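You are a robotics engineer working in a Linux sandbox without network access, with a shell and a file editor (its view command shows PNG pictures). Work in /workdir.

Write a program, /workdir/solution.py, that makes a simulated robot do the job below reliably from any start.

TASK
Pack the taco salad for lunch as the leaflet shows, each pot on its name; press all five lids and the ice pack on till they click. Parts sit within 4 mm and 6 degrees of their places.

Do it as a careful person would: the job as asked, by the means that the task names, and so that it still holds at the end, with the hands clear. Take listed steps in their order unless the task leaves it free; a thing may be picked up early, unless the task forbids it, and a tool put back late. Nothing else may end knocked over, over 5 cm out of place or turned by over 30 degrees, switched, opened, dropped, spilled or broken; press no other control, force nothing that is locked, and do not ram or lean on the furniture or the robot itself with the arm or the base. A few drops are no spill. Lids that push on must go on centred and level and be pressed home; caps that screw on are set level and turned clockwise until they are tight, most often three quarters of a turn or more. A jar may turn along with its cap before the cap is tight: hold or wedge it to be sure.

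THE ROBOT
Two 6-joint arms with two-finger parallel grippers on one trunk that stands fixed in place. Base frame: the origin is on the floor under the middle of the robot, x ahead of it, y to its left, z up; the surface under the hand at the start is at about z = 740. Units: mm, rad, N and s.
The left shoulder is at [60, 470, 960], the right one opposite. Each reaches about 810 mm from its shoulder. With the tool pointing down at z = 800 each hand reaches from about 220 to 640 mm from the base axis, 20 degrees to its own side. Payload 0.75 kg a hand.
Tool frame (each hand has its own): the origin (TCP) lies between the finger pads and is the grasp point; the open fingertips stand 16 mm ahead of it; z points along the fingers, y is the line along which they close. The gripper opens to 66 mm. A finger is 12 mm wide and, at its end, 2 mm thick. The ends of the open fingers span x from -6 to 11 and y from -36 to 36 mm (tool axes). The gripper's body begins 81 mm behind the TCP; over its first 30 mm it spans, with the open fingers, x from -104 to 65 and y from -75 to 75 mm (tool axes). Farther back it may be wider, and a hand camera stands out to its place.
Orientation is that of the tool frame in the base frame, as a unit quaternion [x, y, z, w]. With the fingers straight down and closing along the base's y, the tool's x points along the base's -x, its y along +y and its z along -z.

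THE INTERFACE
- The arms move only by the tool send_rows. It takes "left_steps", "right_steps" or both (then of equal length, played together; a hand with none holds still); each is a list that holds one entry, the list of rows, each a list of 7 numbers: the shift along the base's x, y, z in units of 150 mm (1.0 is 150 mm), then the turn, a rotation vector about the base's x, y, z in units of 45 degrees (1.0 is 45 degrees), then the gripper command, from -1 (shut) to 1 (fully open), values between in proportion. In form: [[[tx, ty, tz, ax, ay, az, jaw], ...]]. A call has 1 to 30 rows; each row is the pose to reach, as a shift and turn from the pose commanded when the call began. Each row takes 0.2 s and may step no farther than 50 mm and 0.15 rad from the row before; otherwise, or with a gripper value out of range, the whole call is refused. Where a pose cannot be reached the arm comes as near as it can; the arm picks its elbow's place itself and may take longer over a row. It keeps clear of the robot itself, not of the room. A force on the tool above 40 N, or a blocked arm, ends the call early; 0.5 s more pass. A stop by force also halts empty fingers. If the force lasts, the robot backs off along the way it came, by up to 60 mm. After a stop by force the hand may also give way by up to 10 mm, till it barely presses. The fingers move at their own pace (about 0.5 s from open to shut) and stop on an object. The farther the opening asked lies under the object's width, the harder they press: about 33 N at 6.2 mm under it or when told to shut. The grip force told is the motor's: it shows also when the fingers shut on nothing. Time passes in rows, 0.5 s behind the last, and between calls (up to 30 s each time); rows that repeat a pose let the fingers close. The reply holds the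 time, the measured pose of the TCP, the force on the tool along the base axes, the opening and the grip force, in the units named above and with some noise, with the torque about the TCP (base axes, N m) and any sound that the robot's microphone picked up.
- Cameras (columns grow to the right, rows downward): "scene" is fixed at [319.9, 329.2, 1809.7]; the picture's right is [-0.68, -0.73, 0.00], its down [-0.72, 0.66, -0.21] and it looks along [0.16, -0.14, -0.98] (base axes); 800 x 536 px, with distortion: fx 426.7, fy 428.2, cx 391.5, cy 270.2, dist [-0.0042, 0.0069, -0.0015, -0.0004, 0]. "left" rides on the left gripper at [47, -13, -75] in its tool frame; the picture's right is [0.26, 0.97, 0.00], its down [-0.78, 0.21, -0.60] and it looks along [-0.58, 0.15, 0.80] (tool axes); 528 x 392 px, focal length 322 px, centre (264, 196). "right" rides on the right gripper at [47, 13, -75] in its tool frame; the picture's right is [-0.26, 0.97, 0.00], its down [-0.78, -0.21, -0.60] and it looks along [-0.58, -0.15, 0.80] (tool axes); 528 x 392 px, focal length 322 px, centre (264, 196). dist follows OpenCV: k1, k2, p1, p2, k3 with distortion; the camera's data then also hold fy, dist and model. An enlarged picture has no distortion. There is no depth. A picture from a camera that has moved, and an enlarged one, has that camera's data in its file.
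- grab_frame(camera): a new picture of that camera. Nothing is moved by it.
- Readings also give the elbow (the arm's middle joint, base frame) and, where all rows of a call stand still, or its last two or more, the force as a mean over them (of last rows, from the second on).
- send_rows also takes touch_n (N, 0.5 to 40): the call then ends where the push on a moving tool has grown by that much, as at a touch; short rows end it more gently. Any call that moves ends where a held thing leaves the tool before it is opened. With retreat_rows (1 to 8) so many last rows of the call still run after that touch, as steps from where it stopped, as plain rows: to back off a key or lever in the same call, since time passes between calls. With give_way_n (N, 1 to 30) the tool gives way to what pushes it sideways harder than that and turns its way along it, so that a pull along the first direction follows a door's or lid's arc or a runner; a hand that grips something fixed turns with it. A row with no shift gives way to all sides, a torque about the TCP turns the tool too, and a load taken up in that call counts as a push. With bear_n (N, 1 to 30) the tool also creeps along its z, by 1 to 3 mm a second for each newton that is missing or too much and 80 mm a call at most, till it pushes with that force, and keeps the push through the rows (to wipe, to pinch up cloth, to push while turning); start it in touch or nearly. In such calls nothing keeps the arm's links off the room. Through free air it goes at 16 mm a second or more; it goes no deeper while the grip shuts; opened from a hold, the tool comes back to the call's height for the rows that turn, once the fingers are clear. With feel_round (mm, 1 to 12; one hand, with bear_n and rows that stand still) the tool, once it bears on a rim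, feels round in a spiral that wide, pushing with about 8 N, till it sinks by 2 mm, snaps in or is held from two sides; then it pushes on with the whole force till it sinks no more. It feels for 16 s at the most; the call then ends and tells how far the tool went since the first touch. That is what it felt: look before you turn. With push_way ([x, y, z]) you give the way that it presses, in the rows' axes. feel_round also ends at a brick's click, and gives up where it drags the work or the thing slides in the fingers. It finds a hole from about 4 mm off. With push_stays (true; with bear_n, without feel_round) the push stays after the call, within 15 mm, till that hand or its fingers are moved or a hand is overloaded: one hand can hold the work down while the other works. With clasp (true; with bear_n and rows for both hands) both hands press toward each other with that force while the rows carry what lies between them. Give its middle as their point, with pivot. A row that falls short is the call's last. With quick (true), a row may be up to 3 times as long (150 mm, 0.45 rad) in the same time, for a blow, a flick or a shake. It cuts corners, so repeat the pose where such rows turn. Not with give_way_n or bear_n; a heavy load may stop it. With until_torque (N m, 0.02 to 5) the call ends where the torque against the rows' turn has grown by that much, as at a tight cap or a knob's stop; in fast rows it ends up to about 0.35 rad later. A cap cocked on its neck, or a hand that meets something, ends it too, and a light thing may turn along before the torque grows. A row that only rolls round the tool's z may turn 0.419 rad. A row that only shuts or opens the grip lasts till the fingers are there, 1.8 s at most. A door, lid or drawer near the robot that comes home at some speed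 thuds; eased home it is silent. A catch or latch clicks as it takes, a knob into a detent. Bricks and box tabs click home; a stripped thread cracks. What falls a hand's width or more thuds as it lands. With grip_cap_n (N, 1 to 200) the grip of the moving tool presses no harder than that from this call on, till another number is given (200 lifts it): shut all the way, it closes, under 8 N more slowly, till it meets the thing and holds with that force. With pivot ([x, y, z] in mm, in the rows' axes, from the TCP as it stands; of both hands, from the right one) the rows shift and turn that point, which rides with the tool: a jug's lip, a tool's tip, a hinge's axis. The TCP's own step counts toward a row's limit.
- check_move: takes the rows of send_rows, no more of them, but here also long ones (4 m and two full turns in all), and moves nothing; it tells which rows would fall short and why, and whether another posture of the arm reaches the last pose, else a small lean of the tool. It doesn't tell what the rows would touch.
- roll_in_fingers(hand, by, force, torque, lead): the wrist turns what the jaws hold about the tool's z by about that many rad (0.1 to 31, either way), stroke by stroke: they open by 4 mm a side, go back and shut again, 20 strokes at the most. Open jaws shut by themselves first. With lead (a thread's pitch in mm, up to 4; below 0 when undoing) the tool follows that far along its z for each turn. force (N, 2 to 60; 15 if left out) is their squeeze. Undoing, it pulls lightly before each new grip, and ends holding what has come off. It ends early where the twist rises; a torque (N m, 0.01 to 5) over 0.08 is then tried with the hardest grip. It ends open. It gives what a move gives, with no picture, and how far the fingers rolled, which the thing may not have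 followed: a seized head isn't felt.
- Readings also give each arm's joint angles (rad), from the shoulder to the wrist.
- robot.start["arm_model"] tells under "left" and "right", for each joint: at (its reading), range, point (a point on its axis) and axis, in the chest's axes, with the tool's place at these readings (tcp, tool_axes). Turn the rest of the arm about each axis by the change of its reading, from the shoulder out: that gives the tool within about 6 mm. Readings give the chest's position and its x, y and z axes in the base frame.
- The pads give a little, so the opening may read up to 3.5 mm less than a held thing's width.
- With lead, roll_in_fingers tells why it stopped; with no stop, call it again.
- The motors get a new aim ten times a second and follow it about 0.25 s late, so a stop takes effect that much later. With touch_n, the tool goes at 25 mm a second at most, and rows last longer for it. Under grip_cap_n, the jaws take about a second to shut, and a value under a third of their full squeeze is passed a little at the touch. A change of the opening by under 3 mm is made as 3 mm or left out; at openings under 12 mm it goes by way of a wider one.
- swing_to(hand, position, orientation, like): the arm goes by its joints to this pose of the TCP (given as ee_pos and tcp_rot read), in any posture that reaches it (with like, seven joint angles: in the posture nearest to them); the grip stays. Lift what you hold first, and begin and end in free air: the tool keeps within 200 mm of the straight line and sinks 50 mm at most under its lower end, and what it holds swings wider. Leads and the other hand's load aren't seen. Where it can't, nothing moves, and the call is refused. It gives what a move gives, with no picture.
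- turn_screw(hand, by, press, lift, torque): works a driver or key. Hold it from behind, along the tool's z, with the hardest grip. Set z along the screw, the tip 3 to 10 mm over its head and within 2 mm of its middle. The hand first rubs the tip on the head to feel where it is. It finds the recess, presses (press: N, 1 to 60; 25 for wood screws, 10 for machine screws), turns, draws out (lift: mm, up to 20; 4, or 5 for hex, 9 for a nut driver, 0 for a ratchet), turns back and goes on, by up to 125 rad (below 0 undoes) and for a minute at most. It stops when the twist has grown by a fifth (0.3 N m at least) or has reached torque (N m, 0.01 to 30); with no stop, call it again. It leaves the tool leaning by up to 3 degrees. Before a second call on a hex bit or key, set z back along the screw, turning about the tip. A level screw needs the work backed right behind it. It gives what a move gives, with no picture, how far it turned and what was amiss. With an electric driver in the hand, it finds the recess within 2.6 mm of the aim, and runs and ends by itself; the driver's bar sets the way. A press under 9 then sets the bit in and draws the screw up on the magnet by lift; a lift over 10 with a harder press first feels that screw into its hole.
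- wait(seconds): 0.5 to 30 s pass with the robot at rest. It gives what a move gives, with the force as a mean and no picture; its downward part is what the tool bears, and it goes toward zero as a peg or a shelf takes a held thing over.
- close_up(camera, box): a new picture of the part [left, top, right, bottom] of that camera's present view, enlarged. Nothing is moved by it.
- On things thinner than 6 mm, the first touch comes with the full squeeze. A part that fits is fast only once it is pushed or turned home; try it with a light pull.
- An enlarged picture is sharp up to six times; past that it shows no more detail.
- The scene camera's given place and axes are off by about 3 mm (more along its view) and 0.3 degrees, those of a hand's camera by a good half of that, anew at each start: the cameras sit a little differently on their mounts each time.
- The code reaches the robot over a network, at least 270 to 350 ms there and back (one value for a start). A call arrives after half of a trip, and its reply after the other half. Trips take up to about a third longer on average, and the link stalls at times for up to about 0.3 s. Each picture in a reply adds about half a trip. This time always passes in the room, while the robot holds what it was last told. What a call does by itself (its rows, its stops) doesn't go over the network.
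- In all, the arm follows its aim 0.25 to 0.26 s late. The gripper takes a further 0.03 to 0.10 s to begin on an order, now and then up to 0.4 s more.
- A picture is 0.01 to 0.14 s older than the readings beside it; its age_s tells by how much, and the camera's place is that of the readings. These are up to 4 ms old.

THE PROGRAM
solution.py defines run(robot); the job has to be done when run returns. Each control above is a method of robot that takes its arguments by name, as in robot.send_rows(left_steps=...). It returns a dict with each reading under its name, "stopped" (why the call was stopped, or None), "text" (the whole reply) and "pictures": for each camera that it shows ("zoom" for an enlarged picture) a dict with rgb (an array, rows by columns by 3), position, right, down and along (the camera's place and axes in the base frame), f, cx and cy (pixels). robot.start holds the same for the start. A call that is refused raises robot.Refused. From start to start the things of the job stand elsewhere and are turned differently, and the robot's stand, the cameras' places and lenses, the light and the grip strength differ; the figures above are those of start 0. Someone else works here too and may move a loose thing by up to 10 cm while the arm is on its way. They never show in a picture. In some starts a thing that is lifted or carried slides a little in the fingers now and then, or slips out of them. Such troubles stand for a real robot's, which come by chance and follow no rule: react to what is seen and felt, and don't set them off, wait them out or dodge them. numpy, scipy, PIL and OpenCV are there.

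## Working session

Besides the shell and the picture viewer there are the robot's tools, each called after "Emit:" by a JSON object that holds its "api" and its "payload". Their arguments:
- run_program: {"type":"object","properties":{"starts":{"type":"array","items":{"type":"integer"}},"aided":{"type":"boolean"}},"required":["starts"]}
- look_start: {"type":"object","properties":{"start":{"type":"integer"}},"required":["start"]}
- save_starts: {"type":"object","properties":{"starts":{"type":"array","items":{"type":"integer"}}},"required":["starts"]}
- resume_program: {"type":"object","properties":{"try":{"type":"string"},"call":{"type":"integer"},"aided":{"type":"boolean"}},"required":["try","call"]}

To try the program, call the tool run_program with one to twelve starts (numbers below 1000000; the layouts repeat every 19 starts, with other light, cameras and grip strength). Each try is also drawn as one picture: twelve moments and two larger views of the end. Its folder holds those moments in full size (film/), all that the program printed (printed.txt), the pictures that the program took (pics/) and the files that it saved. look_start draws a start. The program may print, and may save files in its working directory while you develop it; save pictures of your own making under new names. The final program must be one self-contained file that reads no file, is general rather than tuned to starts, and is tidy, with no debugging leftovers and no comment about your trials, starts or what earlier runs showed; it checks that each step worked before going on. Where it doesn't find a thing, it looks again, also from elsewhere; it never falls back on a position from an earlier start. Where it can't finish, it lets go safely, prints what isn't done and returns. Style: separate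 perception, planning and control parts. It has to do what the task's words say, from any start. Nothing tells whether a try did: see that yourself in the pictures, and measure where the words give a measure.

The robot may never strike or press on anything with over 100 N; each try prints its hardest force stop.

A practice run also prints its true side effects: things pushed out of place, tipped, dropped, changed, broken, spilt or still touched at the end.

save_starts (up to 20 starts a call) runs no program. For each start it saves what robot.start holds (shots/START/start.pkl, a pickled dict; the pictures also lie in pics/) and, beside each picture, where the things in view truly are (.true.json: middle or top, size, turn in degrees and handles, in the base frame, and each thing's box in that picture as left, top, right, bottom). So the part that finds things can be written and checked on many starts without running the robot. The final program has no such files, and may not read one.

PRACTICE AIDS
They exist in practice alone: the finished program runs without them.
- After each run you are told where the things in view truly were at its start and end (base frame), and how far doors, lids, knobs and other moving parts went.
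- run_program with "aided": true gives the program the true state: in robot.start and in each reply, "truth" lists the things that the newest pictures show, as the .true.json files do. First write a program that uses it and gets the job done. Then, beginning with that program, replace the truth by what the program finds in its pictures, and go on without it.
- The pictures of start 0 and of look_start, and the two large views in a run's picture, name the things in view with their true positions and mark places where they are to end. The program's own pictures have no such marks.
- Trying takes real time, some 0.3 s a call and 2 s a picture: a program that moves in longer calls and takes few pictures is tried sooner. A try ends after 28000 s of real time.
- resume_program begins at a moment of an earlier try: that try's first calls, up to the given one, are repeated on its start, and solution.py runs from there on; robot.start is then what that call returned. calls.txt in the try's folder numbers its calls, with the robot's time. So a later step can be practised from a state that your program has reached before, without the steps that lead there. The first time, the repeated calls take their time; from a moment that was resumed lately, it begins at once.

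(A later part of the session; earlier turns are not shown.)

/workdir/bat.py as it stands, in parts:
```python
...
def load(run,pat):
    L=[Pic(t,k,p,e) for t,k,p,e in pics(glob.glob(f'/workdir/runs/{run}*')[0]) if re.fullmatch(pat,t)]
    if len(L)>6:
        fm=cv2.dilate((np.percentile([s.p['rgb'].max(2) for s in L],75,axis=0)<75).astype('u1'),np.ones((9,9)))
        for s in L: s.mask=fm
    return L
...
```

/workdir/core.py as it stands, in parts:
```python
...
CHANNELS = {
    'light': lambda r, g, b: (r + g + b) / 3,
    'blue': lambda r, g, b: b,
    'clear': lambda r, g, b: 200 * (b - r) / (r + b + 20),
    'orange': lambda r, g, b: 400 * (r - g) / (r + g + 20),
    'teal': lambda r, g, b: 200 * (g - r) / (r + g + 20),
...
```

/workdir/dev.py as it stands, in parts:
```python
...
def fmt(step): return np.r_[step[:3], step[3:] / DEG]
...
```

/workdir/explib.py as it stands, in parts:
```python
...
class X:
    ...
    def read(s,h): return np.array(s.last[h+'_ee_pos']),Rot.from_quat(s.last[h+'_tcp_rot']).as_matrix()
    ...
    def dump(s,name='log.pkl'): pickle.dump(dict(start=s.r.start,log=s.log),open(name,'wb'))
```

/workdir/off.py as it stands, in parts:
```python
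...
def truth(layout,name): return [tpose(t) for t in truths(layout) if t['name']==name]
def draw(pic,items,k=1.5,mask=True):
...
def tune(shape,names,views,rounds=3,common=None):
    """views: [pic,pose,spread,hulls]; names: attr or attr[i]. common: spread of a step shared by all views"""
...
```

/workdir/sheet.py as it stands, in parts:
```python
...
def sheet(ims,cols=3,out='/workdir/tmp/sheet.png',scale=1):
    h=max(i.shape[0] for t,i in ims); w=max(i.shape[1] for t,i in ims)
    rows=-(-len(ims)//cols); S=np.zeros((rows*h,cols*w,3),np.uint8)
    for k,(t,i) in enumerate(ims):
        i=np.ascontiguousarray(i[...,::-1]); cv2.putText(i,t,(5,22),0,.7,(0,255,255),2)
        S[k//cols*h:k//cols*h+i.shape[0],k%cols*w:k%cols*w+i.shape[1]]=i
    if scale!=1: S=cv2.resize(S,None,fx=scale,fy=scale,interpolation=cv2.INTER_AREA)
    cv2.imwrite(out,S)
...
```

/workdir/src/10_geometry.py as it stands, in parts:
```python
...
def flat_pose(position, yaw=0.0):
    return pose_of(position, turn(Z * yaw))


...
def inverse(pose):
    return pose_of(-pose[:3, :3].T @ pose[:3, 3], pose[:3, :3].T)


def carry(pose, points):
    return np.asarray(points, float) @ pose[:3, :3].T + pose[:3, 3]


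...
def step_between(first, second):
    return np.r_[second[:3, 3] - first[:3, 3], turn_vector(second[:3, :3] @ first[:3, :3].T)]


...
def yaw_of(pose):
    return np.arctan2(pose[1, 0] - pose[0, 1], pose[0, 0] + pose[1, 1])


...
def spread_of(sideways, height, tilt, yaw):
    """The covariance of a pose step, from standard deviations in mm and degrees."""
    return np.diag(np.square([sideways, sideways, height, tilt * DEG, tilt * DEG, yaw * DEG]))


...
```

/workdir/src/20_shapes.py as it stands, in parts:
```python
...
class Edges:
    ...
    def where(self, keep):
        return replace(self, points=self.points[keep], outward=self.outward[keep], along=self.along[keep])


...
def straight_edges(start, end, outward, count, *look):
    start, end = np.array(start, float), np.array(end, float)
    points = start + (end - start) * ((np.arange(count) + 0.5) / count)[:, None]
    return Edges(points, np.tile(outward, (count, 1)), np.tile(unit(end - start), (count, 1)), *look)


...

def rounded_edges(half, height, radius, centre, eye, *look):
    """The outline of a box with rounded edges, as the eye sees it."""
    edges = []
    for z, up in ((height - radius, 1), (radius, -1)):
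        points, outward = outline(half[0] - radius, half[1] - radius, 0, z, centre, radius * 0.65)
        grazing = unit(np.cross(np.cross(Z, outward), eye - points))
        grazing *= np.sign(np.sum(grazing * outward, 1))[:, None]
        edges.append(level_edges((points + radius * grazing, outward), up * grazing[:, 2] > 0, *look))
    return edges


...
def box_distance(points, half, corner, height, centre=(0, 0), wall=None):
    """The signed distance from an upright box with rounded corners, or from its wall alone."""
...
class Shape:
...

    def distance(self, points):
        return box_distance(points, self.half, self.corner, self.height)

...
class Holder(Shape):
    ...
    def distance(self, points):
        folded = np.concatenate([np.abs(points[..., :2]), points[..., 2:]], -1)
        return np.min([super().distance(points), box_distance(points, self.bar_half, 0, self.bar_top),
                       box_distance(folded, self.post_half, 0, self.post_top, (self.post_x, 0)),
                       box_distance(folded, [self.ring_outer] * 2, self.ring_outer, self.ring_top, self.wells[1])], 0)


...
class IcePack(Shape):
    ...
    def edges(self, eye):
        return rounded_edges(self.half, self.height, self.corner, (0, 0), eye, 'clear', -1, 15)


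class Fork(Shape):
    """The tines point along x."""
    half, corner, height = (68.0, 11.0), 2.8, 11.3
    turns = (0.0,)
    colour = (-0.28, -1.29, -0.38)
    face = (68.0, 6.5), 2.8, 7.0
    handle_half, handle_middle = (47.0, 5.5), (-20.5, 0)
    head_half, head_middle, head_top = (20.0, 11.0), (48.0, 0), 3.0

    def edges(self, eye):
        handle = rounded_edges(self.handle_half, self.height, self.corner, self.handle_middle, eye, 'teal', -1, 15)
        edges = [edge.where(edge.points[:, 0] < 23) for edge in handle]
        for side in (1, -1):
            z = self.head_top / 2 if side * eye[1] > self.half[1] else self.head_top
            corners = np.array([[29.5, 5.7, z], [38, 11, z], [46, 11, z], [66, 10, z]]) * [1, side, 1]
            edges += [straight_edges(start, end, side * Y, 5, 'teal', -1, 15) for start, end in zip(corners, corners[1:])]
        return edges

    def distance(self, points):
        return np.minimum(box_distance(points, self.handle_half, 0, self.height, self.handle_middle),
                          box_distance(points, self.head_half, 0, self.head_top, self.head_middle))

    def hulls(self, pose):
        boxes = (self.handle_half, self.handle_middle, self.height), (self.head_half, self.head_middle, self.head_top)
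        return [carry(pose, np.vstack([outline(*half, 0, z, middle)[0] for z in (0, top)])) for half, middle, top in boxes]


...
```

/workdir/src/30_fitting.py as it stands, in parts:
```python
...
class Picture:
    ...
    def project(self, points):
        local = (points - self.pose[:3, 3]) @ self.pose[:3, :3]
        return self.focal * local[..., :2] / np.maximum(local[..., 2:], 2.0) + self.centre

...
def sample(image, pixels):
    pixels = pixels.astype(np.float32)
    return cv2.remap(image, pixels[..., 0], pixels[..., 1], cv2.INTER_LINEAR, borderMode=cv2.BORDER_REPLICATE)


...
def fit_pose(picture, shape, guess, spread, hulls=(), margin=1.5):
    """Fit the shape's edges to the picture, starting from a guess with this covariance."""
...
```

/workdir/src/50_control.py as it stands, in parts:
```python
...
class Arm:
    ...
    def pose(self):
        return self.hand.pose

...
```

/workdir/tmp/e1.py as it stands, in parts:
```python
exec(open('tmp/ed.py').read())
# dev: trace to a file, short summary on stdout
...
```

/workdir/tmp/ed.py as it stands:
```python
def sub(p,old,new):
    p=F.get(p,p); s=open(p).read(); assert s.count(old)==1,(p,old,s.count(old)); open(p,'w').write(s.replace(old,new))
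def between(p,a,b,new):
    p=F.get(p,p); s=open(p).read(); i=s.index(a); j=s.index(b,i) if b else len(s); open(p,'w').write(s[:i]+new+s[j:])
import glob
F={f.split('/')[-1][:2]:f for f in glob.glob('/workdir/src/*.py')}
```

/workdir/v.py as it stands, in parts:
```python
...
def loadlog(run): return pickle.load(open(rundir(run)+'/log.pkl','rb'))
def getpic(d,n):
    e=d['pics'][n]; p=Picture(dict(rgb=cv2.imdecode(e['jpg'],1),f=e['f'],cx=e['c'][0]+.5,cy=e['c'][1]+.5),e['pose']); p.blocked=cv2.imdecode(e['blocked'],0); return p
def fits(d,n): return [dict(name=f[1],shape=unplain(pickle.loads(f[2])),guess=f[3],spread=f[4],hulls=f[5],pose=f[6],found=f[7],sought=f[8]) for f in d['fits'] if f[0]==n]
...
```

```bash
cd /workdir; ./r v.py 019_20 592 622 629 cols=2 k=1.5; python3 -c "
import json
for l in (1,7,12):
    for t in json.load(open(f'shots/{l}/pics/000_scene.true.json'))['things']:
        if 'fork' in t['name'] or 'board' in t['name'] or 'ice' in t['name']: print(l,{k:v for k,v in t.items() if k!='box'})
"
```

```text
1 {'name': 'travel fork', 'centre': [443.0, -59.0, 752.0], 'size': [136.0, 22.0, 11.0], 'yaw': 90.0, 'tilt': 0, 'foot_top_z': [747.0, 758.0]}
1 {'name': 'ice pack', 'centre': [405.0, -193.0, 758.0], 'size': [110.0, 46.0, 23.0], 'yaw': 146.0, 'tilt': 0, 'foot_top_z': [747.0, 770.0]}
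1 {'name': 'prep board', 'centre': [461.0, -130.0, 743.0], 'size': [290.0, 170.0, 7.0], 'yaw': -89.0, 'tilt': 0, 'foot_top_z': [740.0, 747.0]}
1 {'name': 'prep board', 'centre': [460.0, 400.0, 743.0], 'size': [220.0, 160.0, 7.0], 'yaw': -90.0, 'tilt': 0, 'foot_top_z': [740.0, 747.0]}
7 {'name': 'travel fork', 'centre': [319.0, -222.0, 752.0], 'size': [136.0, 22.0, 11.0], 'yaw': -91.0, 'tilt': 0, 'foot_top_z': [747.0, 758.0]}
7 {'name': 'ice pack', 'centre': [306.0, -387.0, 758.0], 'size': [110.0, 46.0, 23.0], 'yaw': -59.0, 'tilt': 0, 'foot_top_z': [747.0, 770.0]}
7 {'name': 'prep board', 'centre': [342.0, 228.0, 743.0], 'size': [220.0, 160.0, 7.0], 'yaw': -92.0, 'tilt': 0, 'foot_top_z': [740.0, 747.0]}
7 {'name': 'prep board', 'centre': [358.0, -289.0, 743.0], 'size': [290.0, 170.0, 7.0], 'yaw': -91.0, 'tilt': 0, 'foot_top_z': [740.0, 747.0]}
12 {'name': 'travel fork', 'centre': [342.0, -92.0, 752.0], 'size': [136.0, 22.0, 11.0], 'yaw': 80.0, 'tilt': 0, 'foot_top_z': [747.0, 758.0]}
12 {'name': 'ice pack', 'centre': [372.0, -348.0, 758.0], 'size': [110.0, 46.0, 23.0], 'yaw': -73.0, 'tilt': 0, 'foot_top_z': [747.0, 770.0]}
12 {'name': 'prep board', 'centre': [413.0, -230.0, 743.0], 'size': [290.0, 170.0, 7.0], 'yaw': -90.0, 'tilt': 0, 'foot_top_z': [740.0, 747.0]}
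12 {'name': 'prep board', 'centre': [410.0, 300.0, 743.0], 'size': [220.0, 160.0, 7.0], 'yaw': -90.0, 'tilt': 0, 'foot_top_z': [740.0, 747.0]}
```

View /workdir/tmp/sheet.png

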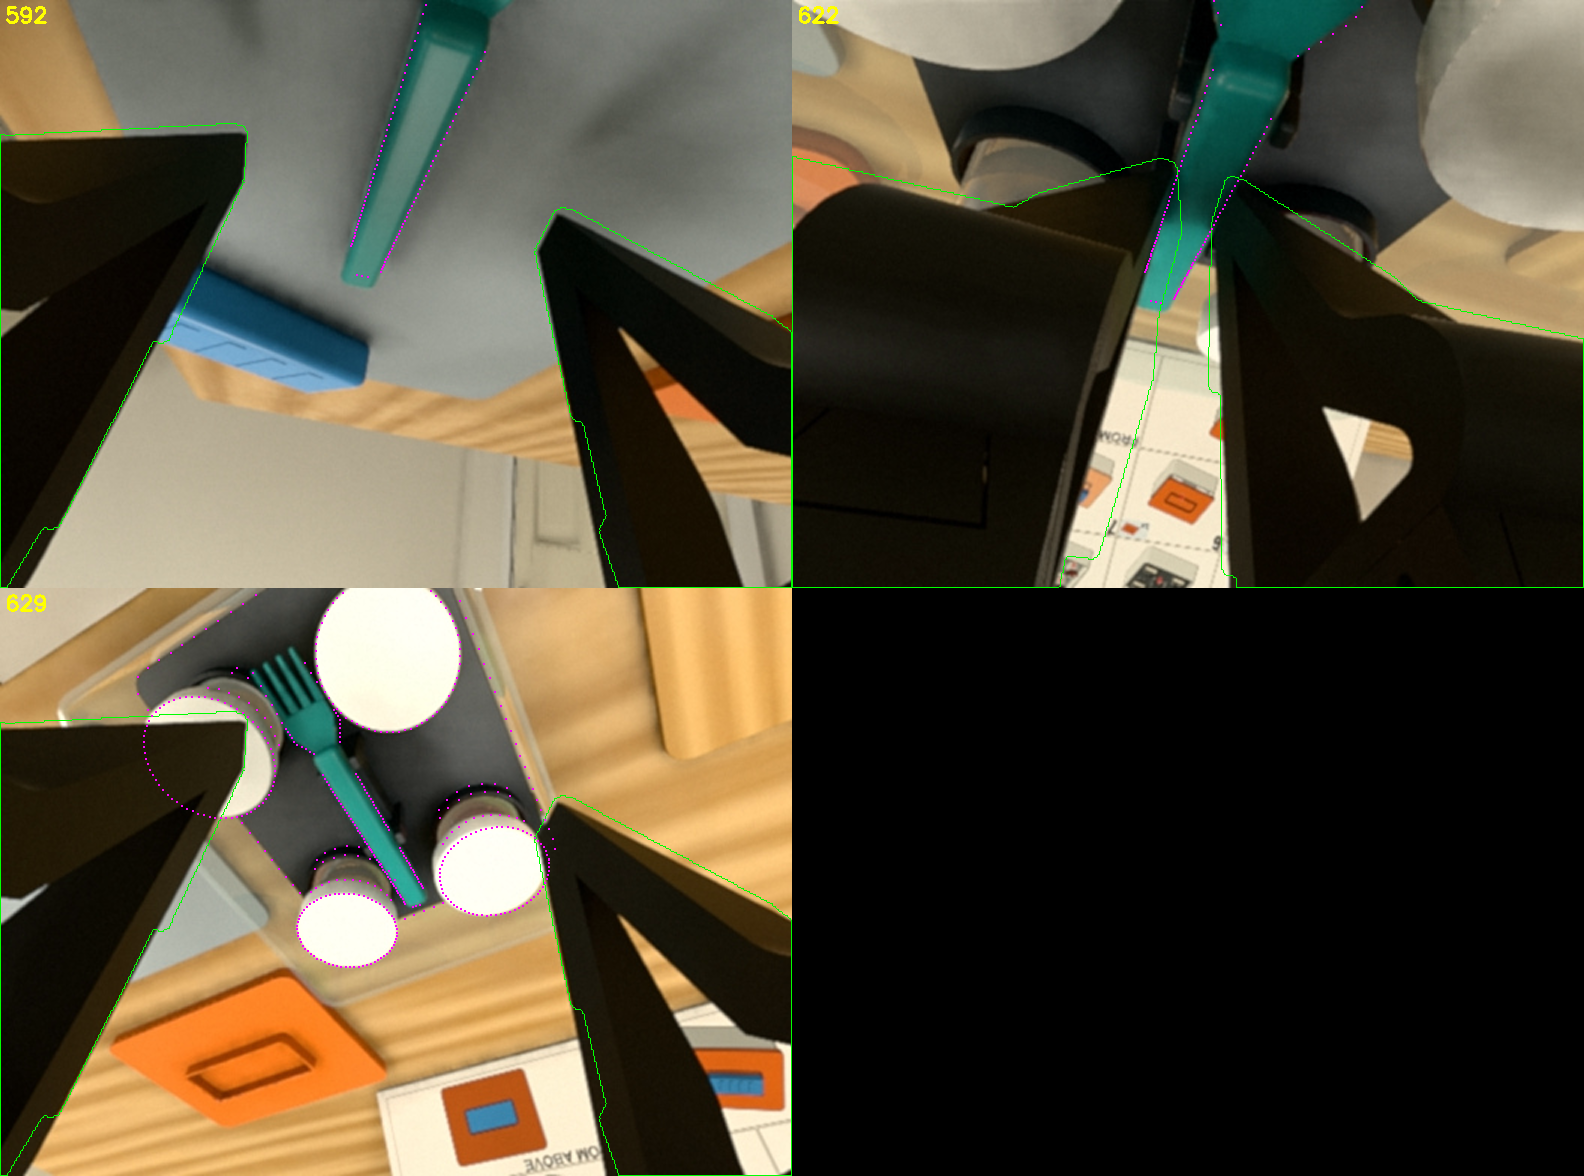

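```bash
cd /workdir; cat > tmp/f.py <<'EOF'
from v import *
ims=[]
for run,n in (('019_26',474),('019_23',477),('019_35',457),('019_28',543),('019_26',505),('019_37',592)):
    d=loadlog(run); p=getpic(d,n); f=[f for f in fits(d,n) if f['name']=='fork'][0]; P=f['pose']
    eye=carry(inverse(P),p.pose[:3,3]); print(run,eye)
    k=10; x,y=np.meshgrid(np.arange(-78,78,1/k),np.arange(15,-15,-1/k)); z=np.where(x>29,3,8.5)
    im=sample(p.rgb,p.project(carry(P,np.dstack([x,y,z]))))
    for gx in range(-70,71,10): im[:12,int((gx+78)*k)]=255
    for gx in (-68,68): im[:,int((gx+78)*k)]=(255,0,255)
    ims.append(im)
from PIL import Image; Image.fromarray(np.vstack(ims)).save('tmp/sheet.png')
EOF
./r tmp/f.py
```

```text
019_26 [ 90.45 -16.37 197.24]
019_23 [103.37 -17.05 190.66]
019_35 [112.3  -13.9  195.58]
019_28 [-106.31  -15.91  200.77]
019_26 [ 95.23 -68.17 206.5 ]
019_37 [-76.59  10.4  205.55]
```

View /workdir/tmp/sheet.png

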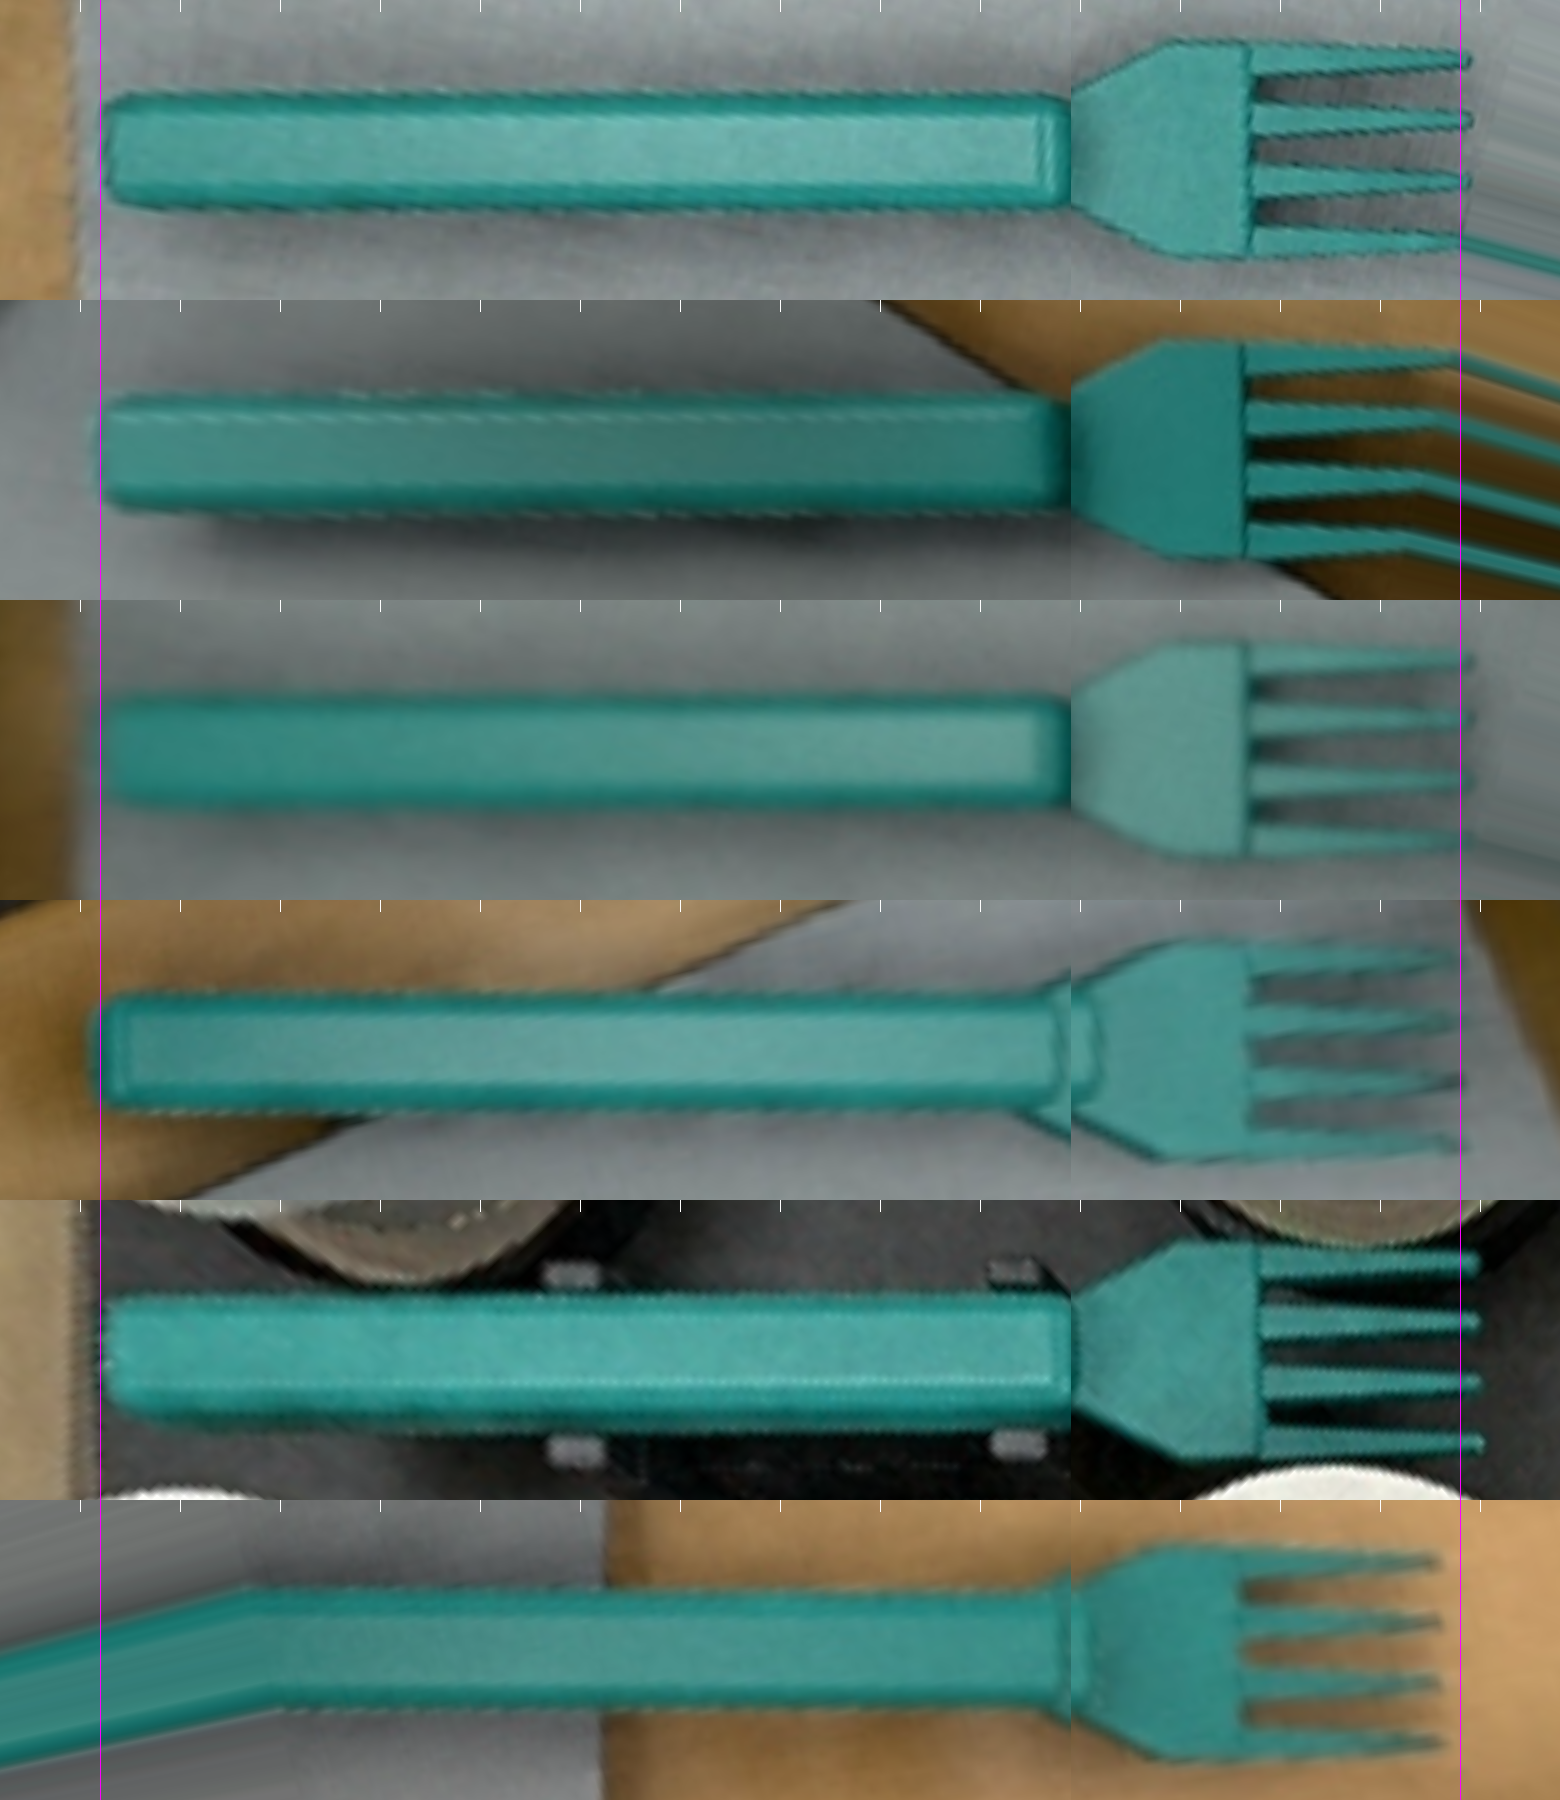

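```bash
cd /workdir; cat > tmp/e2.py <<'EOF'
exec(open('tmp/ed.py').read())
sub('20','''def rounded_edges(half, height, radius, centre, eye, *look):''','''def rounded_edges(half, height, radius, centre, spacing, eye, *look):''')
sub('20',"0, z, centre, radius * 0.65)","0, z, centre, spacing)")
sub('20',"self.corner, (0, 0), eye, 'clear'","self.corner, (0, 0), 3.25, eye, 'clear'")
between('20',"""    handle_half, handle_middle = (47.0""","""    def distance(self, points):
        return np.minimum(box_distance(points, self.handle_half""","""    handle_half, handle_middle = (47.0, 5.5), (-20.5, 0)
    head_half, head_middle, head_top = (20.0, 11.0), (48.0, 0), 3.0
    a=(29.5,5.7); b=(38,11.); c=(46.,11.); d=(66.,10.); root=46.5; slot=1.2; tip=68.; zt=1.5

    def edges(self, eye):
        look = 'teal', -1, 15
        handle = partial(rounded_edges, self.handle_half, self.height, self.corner, self.handle_middle)
        edges = [edge.where((edge.outward[:, 1] != 0) & (edge.points[:, 0] < 23)) for edge in handle(3.6, eye, *look)]
        edges += [edge.where(edge.outward[:, 0] < 0) for edge in handle(0.7, eye, *look)]
        for side in (1, -1):
            z = self.head_top / 2 if side * eye[1] > self.half[1] else self.head_top
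            corners = np.array([[*self.a, z], [*self.b, z], [*self.c, z], [*self.d, z]]) * [1, side, 1]
            edges += [straight_edges(start, end, side * Y, count, *look) for start, end, count in zip(corners, corners[1:], (8, 3, 5))]
        z = self.head_top / 4 if eye[0] > self.root else self.head_top
        edges += [straight_edges([self.root, y - 0.5, z], [self.root, y + 0.5, z], X, 2, *look) for y in (-6, 0, 6)]
        return edges

""")
EOF
python3 tmp/e2.py; cat > tmp/f2.py <<'EOF'
from v import *
R=[20,31,26,23,35,29,27,28,37,22]
V=[]
for s in R:
    d=loadlog(f'019_{s}')
    for n in sorted({f[0] for f in d['fits'] if f[1]=='fork'}):
        st=d['pics'][n]['state']
        if not st: continue
        f=[f for f in fits(d,n) if f['name']=='fork'][0]; p=getpic(d,n)
        kind='held' if st['load'] else 'board' if f['guess'][2,3]<760 else 'seat'
        V.append((s,n,kind,p,f))
pickle.dump(V,open('tmp/forkviews.pkl','wb'))
EOF
./r tmp/f2.py; cat > tmp/f3.py <<'EOF'
from v import *
V=pickle.load(open('tmp/forkviews.pkl','rb')); sh=Fork()
views=[]
for s,n,kind,p,f in V:
    if kind=='board':
        T=truth(s%19,'travel fork')[0]; g=flat_pose([*f['pose'][:2,3],747],yaw_of(f['pose'])); views.append([p,g,spread_of(3,.5,.3,2),[]])
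tune(sh,['handle_half[0]','handle_half[1]','height','corner','a[1]','b[1]','c[1]','d[1]','root','head_top'],views,4)
for s,n,kind,p,f in V:
    if kind=='board':
        T=truth(s%19,'travel fork')[0]; g=flat_pose([*f['pose'][:2,3],747],yaw_of(f['pose']))
        a=fit_pose(p,sh,g,spread_of(3,.5,.3,2)); b=fit_pose(p,sh,g,spread_of(4,4,2,2))
        print(s,n,f'{a.found}/{a.sought}',fmt(step_between(np.eye(4),inverse(T)@a.pose)),f'{b.found}/{b.sought}',fmt(step_between(np.eye(4),inverse(T)@b.pose)),'old',fmt(step_between(np.eye(4),inverse(T)@f['pose']))[:3])
EOF
./r tmp/f3.py
```

```text
{'handle_half[0]': 47.34, 'handle_half[1]': 5.63, 'height': 11.38, 'corner': 4.56, 'a[1]': 6.46, 'b[1]': 10.93, 'c[1]': 10.88, 'd[1]': 10.05, 'root': 46.62, 'head_top': 2.33} 18 mean px 0.403
{'handle_half[0]': 47.5, 'handle_half[1]': 5.67, 'height': 10.89, 'corner': 4.63, 'a[1]': 6.89, 'b[1]': 10.92, 'c[1]': 10.87, 'd[1]': 10.05, 'root': 46.78, 'head_top': 1.76} 18 mean px 0.304
{'handle_half[0]': 47.66, 'handle_half[1]': 5.69, 'height': 10.34, 'corner': 4.36, 'a[1]': 7.01, 'b[1]': 10.92, 'c[1]': 10.87, 'd[1]': 10.07, 'root': 46.95, 'head_top': 1.37} 18 mean px 0.271
{'handle_half[0]': 47.8, 'handle_half[1]': 5.69, 'height': 9.89, 'corner': 4.09, 'a[1]': 7.07, 'b[1]': 10.93, 'c[1]': 10.87, 'd[1]': 10.1, 'root': 47.09, 'head_top': 1.08} 18 mean px 0.272
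sd [ 0.5   0.05  0.75  0.77  0.2   0.14  0.11  0.12  0.37  0.48]
20 589 73/91 [-7.68  1.43  0.23  0.01 -0.07 -0.15] 73/91 [-3.53  1.65  3.65  0.31 -0.97 -0.12] old [-2.11  1.78  3.5 ]
20 592 47/54 [-5.49  1.08  0.51  0.01  0.04 -0.37] 54/54 [-5.28  1.48  2.38 -0.04  1.   -0.36] old [-2.05  1.45  0.43]
31 541 90/91 [-2.19 -5.2   0.07  0.01 -0.11  0.47] 91/91 [-0.98 -5.07  1.4   0.35 -1.12  0.53] old [-2.89 -5.04 -0.48]
31 544 50/50 [-2.71 -4.77 -0.15 -0.01 -0.06  0.23] 52/52 [-4.13 -4.78 -0.3   0.02 -0.97  0.36] old [-4.62 -4.79 -2.29]
26 474 91/91 [-1.16  2.99  0.27 -0.    0.06 -0.22] 91/91 [-0.59  2.89  1.86 -0.2  -0.52 -0.24] old [-1.12  2.74  0.61]
26 477 54/56 [-1.16  3.    0.26 -0.02  0.03 -0.25] 53/54 [-0.95  2.89  1.45 -0.11 -0.9  -0.31] old [-1.61  2.82 -0.46]
23 477 87/90 [-1.1   0.75  0.04 -0.02  0.03 -0.75] 90/90 [-1.55  0.71 -0.38 -1.06  0.01 -0.69] old [-1.23  0.49 -0.53]
23 480 53/53 [-2.27  1.5  -0.01 -0.   -0.03 -0.54] 53/53 [-2.9   1.49  0.13 -0.   -0.71 -0.61] old [-2.81  1.35 -1.46]
35 457 91/91 [-1.23  1.65 -0.01 -0.01 -0.08  0.99] 91/91 [-0.88  1.61  0.68 -0.17 -0.55  0.97] old [-1.44  1.54 -1.03]
35 460 53/53 [-0.06  0.82 -0.42  0.03 -0.06  1.01] 55/56 [-2.29  0.99 -2.08  0.11 -0.31  0.88] old [-2.2   0.95 -3.22]
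29 487 91/91 [ 0.35  0.35  0.05 -0.01 -0.06 -0.14] 91/91 [ 0.5   0.31 -0.12 -0.28 -0.26 -0.12] old [ 0.11  0.45 -1.52]
29 490 75/75 [ 1.75  0.98 -0.27 -0.    0.03 -0.08] 75/75 [ 2.37  0.92 -0.9   0.16  0.1  -0.08] old [ 0.74  0.95 -2.91]
27 519 91/91 [-0.51 -3.6  -0.05 -0.01 -0.04  0.55] 91/91 [ 0.46 -3.65 -1.05 -0.28 -0.41  0.57] old [ 0.19 -3.49 -2.12]
27 522 73/73 [ 0.48 -2.82 -0.35 -0.01  0.01  0.53] 74/74 [ 1.86 -2.96 -1.34  0.   -0.04  0.5 ] old [-0.38 -2.85 -3.12]
28 543 91/91 [ 1.71  0.95  0.01  0.   -0.01  0.5 ] 91/91 [ 1.82  0.96 -0.04  0.07 -0.35  0.48] old [ 1.32  0.96 -1.53]
28 546 77/77 [ 1.42  0.77  0.09 -0.01 -0.02  0.27] 77/77 [ 1.25  0.73  0.27 -0.11 -0.04  0.27] old [ 0.52  0.85 -1.87]
37 592 73/79 [-5.25  2.62  6.97  0.01  0.04 -0.51] 80/80 [-4.17  2.63  5.1   0.49  2.34 -0.56] old [-5.96  2.9   5.67]
37 595 62/73 [-4.51  3.05  6.91 -0.01  0.04 -1.42] 75/75 [-2.36  3.46  3.39 -0.76  3.43 -0.88] old [-4.94  3.32  5.38]
```

```bash
cd /workdir; cat > tmp/f3.py <<'EOF'
from v import *
V=pickle.load(open('tmp/forkviews.pkl','rb')); sh=Fork(); sh.height=11.; sh.handle_half=(48.,5.6); sh.handle_middle=(-20,0)
views=[]
for s,n,kind,p,f in V:
    if kind=='board' and s!=37:
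        T=truth(s%19,'travel fork')[0]; g=flat_pose([*f['pose'][:2,3],747],yaw_of(f['pose'])); views.append([p,g,spread_of(3,1,.3,2),[]])
tune(sh,['handle_half[1]','corner','a[1]','b[1]','c[1]','d[1]','root','head_top'],views,4)
for s,n,kind,p,f in V:
    if kind!='held':
        g=f['guess']; b=fit_pose(p,sh,g,spread_of(4,4,2,2)); print(s,n,kind,f'{b.found}/{b.sought}',fmt(step_between(np.eye(4),inverse(f['pose'])@b.pose)),b.pose[2,3].round(1))
items=[]
for s,n,kind,p,f in V:
    if (s,n) in((20,589),(20,592),(20,629),(20,622),(31,578),(31,571)):
        b=fit_pose(p,sh,f['pose'],spread_of(3,2,1,1)); im=draw(p,[(sh,b.pose)],2.5); c=((p.project(b.pose[:3,3]))*2.5).astype(int); x0=np.clip(c[0]-260,0,im.shape[1]-520); items.append((f'{s} {n} {b.found}/{b.sought}',im[:700,x0:x0+520]))
sheet(items,3)
EOF
./r tmp/f3.py
```

```text
{'handle_half[1]': 5.66, 'corner': 4.52, 'a[1]': 6.82, 'b[1]': 10.92, 'c[1]': 10.9, 'd[1]': 10.06, 'root': 46.78, 'head_top': 2.07} 16 mean px 0.38
{'handle_half[1]': 5.68, 'corner': 4.8, 'a[1]': 6.99, 'b[1]': 10.94, 'c[1]': 10.91, 'd[1]': 10.09, 'root': 46.96, 'head_top': 1.59} 16 mean px 0.217
{'handle_half[1]': 5.68, 'corner': 4.83, 'a[1]': 7.02, 'b[1]': 10.95, 'c[1]': 10.9, 'd[1]': 10.1, 'root': 47.08, 'head_top': 1.48} 16 mean px 0.203
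{'handle_half[1]': 5.68, 'corner': 4.75, 'a[1]': 7.04, 'b[1]': 10.95, 'c[1]': 10.9, 'd[1]': 10.11, 'root': 47.14, 'head_top': 1.45} 16 mean px 0.203
sd [ 0.05  0.51  0.17  0.12  0.11  0.12  0.34  0.37]
20 589 board 71/89 [-1.97 -0.13 -0.65 -0.08  0.17  0.02] 749.8
20 592 board 52/52 [-2.92  0.16  1.96 -0.02  1.41 -0.27] 749.3
20 629 seat 51/89 [-1.25  0.87 -1.78  2.9   1.69  0.75] 802.7
31 541 board 88/89 [ 1.38 -0.06  0.88 -0.68 -0.61  0.09] 747.4
31 544 board 50/50 [ 0.64  0.12  1.64  0.09 -0.26  0.05] 746.4
31 578 seat 78/87 [ 0.3  -0.03 -0.34  2.23  1.73  1.1 ] 802.7
26 474 board 89/89 [ 0.35  0.12  0.58  1.12  0.35 -0.  ] 748.2
26 477 board 52/52 [ 1.5  -0.13  1.69 -0.22  0.6   0.07] 748.3
26 505 seat 78/89 [ 2.11 -1.83  5.9   0.89  1.97  0.7 ] 811.6
23 477 board 88/88 [-0.6   0.22 -0.54  1.2   0.71 -0.01] 745.9
23 480 board 51/51 [-0.03 -0.06  1.2  -0.42 -0.23 -0.04] 746.7
23 527 seat 56/89 [ 0.15  0.27 -1.35  2.38 -0.5   0.22] 804.4
35 457 board 89/89 [ 0.31  0.03  0.98  0.31  0.19  0.01] 747.0
35 460 board 51/52 [-0.59 -0.01  0.76 -0.55 -0.26 -0.03] 744.5
35 493 seat 49/89 [-1.66  0.12 -0.97  1.2   0.65  0.34] 803.6
29 487 board 89/89 [ 0.29 -0.05  1.02 -0.51 -1.48  0.1 ] 746.5
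29 490 board 75/75 [ 1.63  0.1   1.75  0.27 -0.08 -0.1 ] 745.8
29 522 seat 51/87 [ 0.41  0.1  -1.73  2.17 -0.48 -0.01] 800.5
27 519 board 89/89 [ 0.38 -0.11  0.38 -0.75 -1.2   0.08] 745.3
27 522 board 75/75 [ 2.44 -0.04  1.33 -0.57 -0.58  0.09] 745.2
27 551 seat 49/89 [-0.19 -0.04 -0.36  1.96 -0.18 -1.41] 801.1
28 543 board 89/89 [ 0.21 -0.01  1.2   0.28 -0.93 -0.09] 746.7
28 546 board 77/77 [ 0.85 -0.15  1.78 -0.12  0.07  0.01] 746.9
28 579 seat 60/89 [ 2.42 -0.82  2.04  1.38  0.33 -0.04] 810.3
37 592 board 81/81 [ 2.14 -0.21 -1.51 -0.81  1.13 -0.27] 744.1
37 595 board 76/76 [ 3.14  0.2  -2.19 -0.98  1.45 -0.18] 743.0
37 633 seat 72/89 [ 0.24 -0.02  0.73  0.67  0.06  0.15] 803.1
```

View /workdir/tmp/sheet.png

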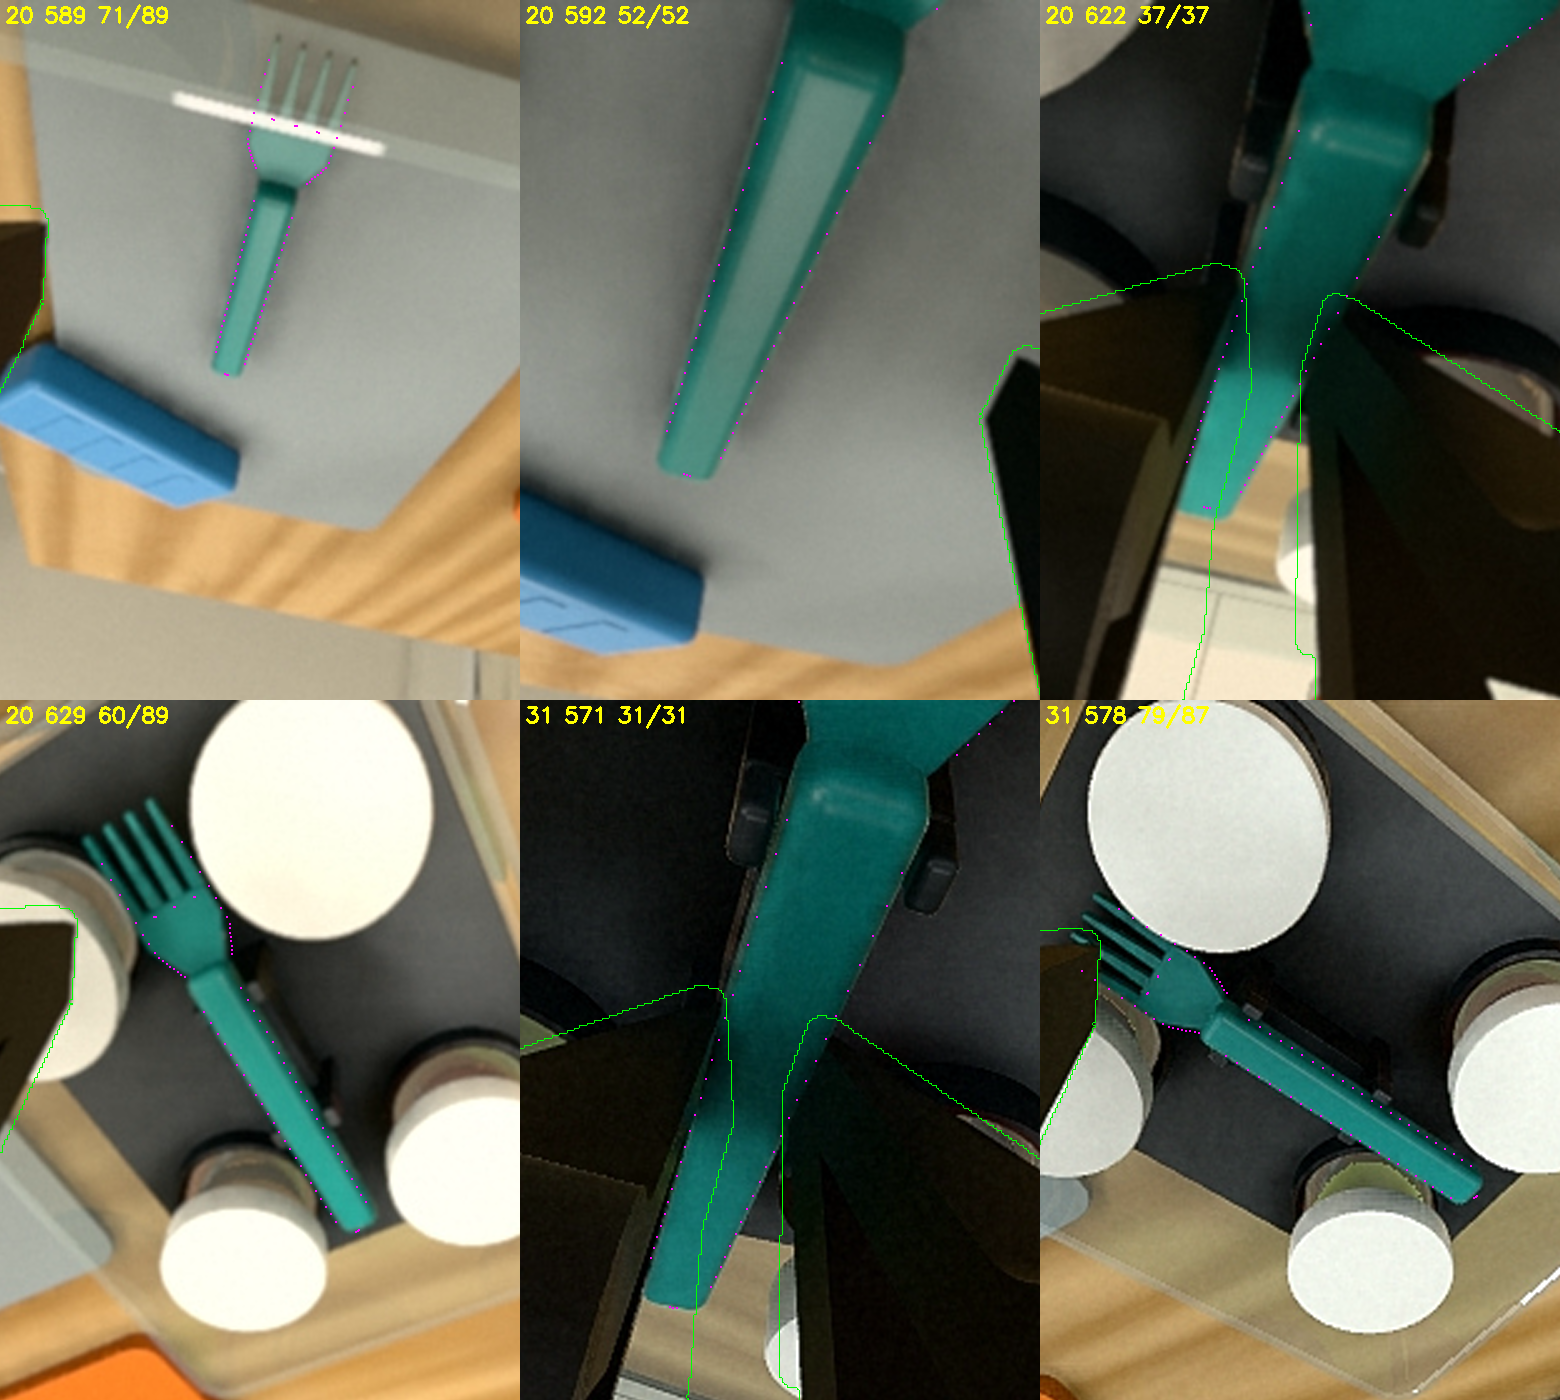

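```bash
cd /workdir; cat > tmp/f3.py <<'EOF'
from v import *
import core
core.CHANNELS['teal']=lambda r,g,b: g-r
V=pickle.load(open('tmp/forkviews.pkl','rb')); sh=Fork(); sh.height=11.; sh.handle_half=(48.,5.5); sh.handle_middle=(-20,0); sh.corner=2.5; sh.head_top=2.6
views=[]
for s,n,kind,p,f in V:
    p._channels={}
    if kind=='board' and s!=37:
        T=truth(s%19,'travel fork')[0]; g=flat_pose([*f['pose'][:2,3],747],yaw_of(f['pose'])); views.append([p,g,spread_of(3,1,.3,2),[]])
    if kind=='seat' and s not in(28,):
        g=flat_pose([*f['pose'][:2,3],803.5],yaw_of(f['pose'])); views.append([p,g,spread_of(3,1,.5,2),[]])
tune(sh,['handle_half[1]','a[1]','b[1]','c[1]','d[1]','root'],views,3)
for s,n,kind,p,f in V:
    if kind!='held':
        g=f['guess']; b=fit_pose(p,sh,g,spread_of(4,4,2,2)); print(s,n,kind,f'{b.found}/{b.sought}',fmt(step_between(np.eye(4),inverse(f['pose'])@b.pose)),b.pose[2,3].round(1))
items=[]
for s,n,kind,p,f in V:
    if (s,n) in((20,589),(20,592),(20,629),(20,622),(31,578),(31,571)):
        b=fit_pose(p,sh,f['pose'],spread_of(3,2,1,1)); im=draw(p,[(sh,b.pose)],2.5); c=((p.project(b.pose[:3,3]))*2.5).astype(int); x0=np.clip(c[0]-260,0,im.shape[1]-520); items.append((f'{s} {n} {b.found}/{b.sought}',im[:700,x0:x0+520]))
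sheet(items,3)
EOF
./r tmp/f3.py
```

```text
{'handle_half[1]': 5.53, 'a[1]': 6.76, 'b[1]': 11.03, 'c[1]': 10.84, 'd[1]': 10.1, 'root': 46.03} 24 mean px 0.367
{'handle_half[1]': 5.53, 'a[1]': 7.11, 'b[1]': 11.01, 'c[1]': 10.8, 'd[1]': 10.13, 'root': 45.85} 24 mean px 0.286
{'handle_half[1]': 5.53, 'a[1]': 7.19, 'b[1]': 11.0, 'c[1]': 10.79, 'd[1]': 10.13, 'root': 45.81} 24 mean px 0.271
sd [ 0.02  0.11  0.08  0.08  0.1   0.18]
20 589 board 81/95 [-1.63 -0.06 -1.67  0.8   0.62 -0.06] 748.8
20 592 board 58/58 [-2.13  0.13  1.36 -0.68  1.71 -0.33] 748.8
20 629 seat 95/95 [ 2.6   0.7  -0.22  3.78  2.33  0.75] 804.4
31 541 board 89/95 [ 1.06 -0.07 -0.91  0.65 -0.35  0.03] 745.6
31 544 board 55/55 [ 1.27  0.02  0.46  0.24  0.26 -0.09] 745.2
31 578 seat 93/93 [ 2.82 -0.17 -0.76  1.19  2.67  1.62] 802.3
26 474 board 95/95 [ 0.99  0.11 -0.29  0.3   0.57  0.01] 747.3
26 477 board 58/58 [ 1.57 -0.07  0.86  0.36  0.51  0.02] 747.4
26 505 seat 95/95 [ 1.31  0.49 -1.49  0.67  1.93  0.83] 804.2
23 477 board 94/94 [-0.2   0.21 -1.21  0.38  0.49  0.1 ] 745.2
23 480 board 57/57 [ 0.4  -0.04  0.32 -0.22 -0.12 -0.05] 745.9
23 527 seat 95/95 [ 1.71  0.75 -2.69  2.    1.11  0.4 ] 803.1
35 457 board 95/95 [ 0.64  0.07 -0.52  0.16  0.63  0.07] 745.5
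35 460 board 57/58 [ 0.57 -0.08  0.78 -0.24 -0.35 -0.06] 744.6
35 493 seat 93/95 [ 1.1   0.29 -0.16  1.23  1.51  0.09] 804.6
29 487 board 95/95 [ 0.92 -0.06  0.63 -0.58 -1.28  0.1 ] 746.1
29 490 board 72/75 [ 1.9   0.02  0.8  -0.57 -0.55  0.06] 744.9
29 522 seat 89/89 [ 1.73 -1.68  2.2   1.5  -1.49 -0.85] 804.4
27 519 board 95/95 [ 0.63 -0.06  0.78 -0.56 -0.71  0.01] 745.7
27 522 board 74/74 [ 2.55  0.08  1.45 -1.   -0.2   0.02] 745.3
27 551 seat 95/95 [ 1.31 -0.35  0.4   2.6  -1.83 -1.09] 801.8
28 543 board 95/95 [ 0.3  -0.12  1.41 -0.14 -0.61 -0.06] 746.9
28 546 board 77/77 [ 1.83 -0.05  0.68  0.17 -0.15 -0.03] 745.8
28 579 seat 95/95 [ 2.33  2.31 -5.47  2.4  -1.01 -0.17] 802.7
37 592 board 79/79 [ 1.33  0.03 -0.09  0.53  0.77 -0.33] 745.6
37 595 board 75/75 [ 2.16 -0.05 -1.32 -1.91  0.78 -0.06] 744.0
37 633 seat 95/95 [ 0.43 -0.88  2.78 -0.52 -0.67  0.17] 805.2
```

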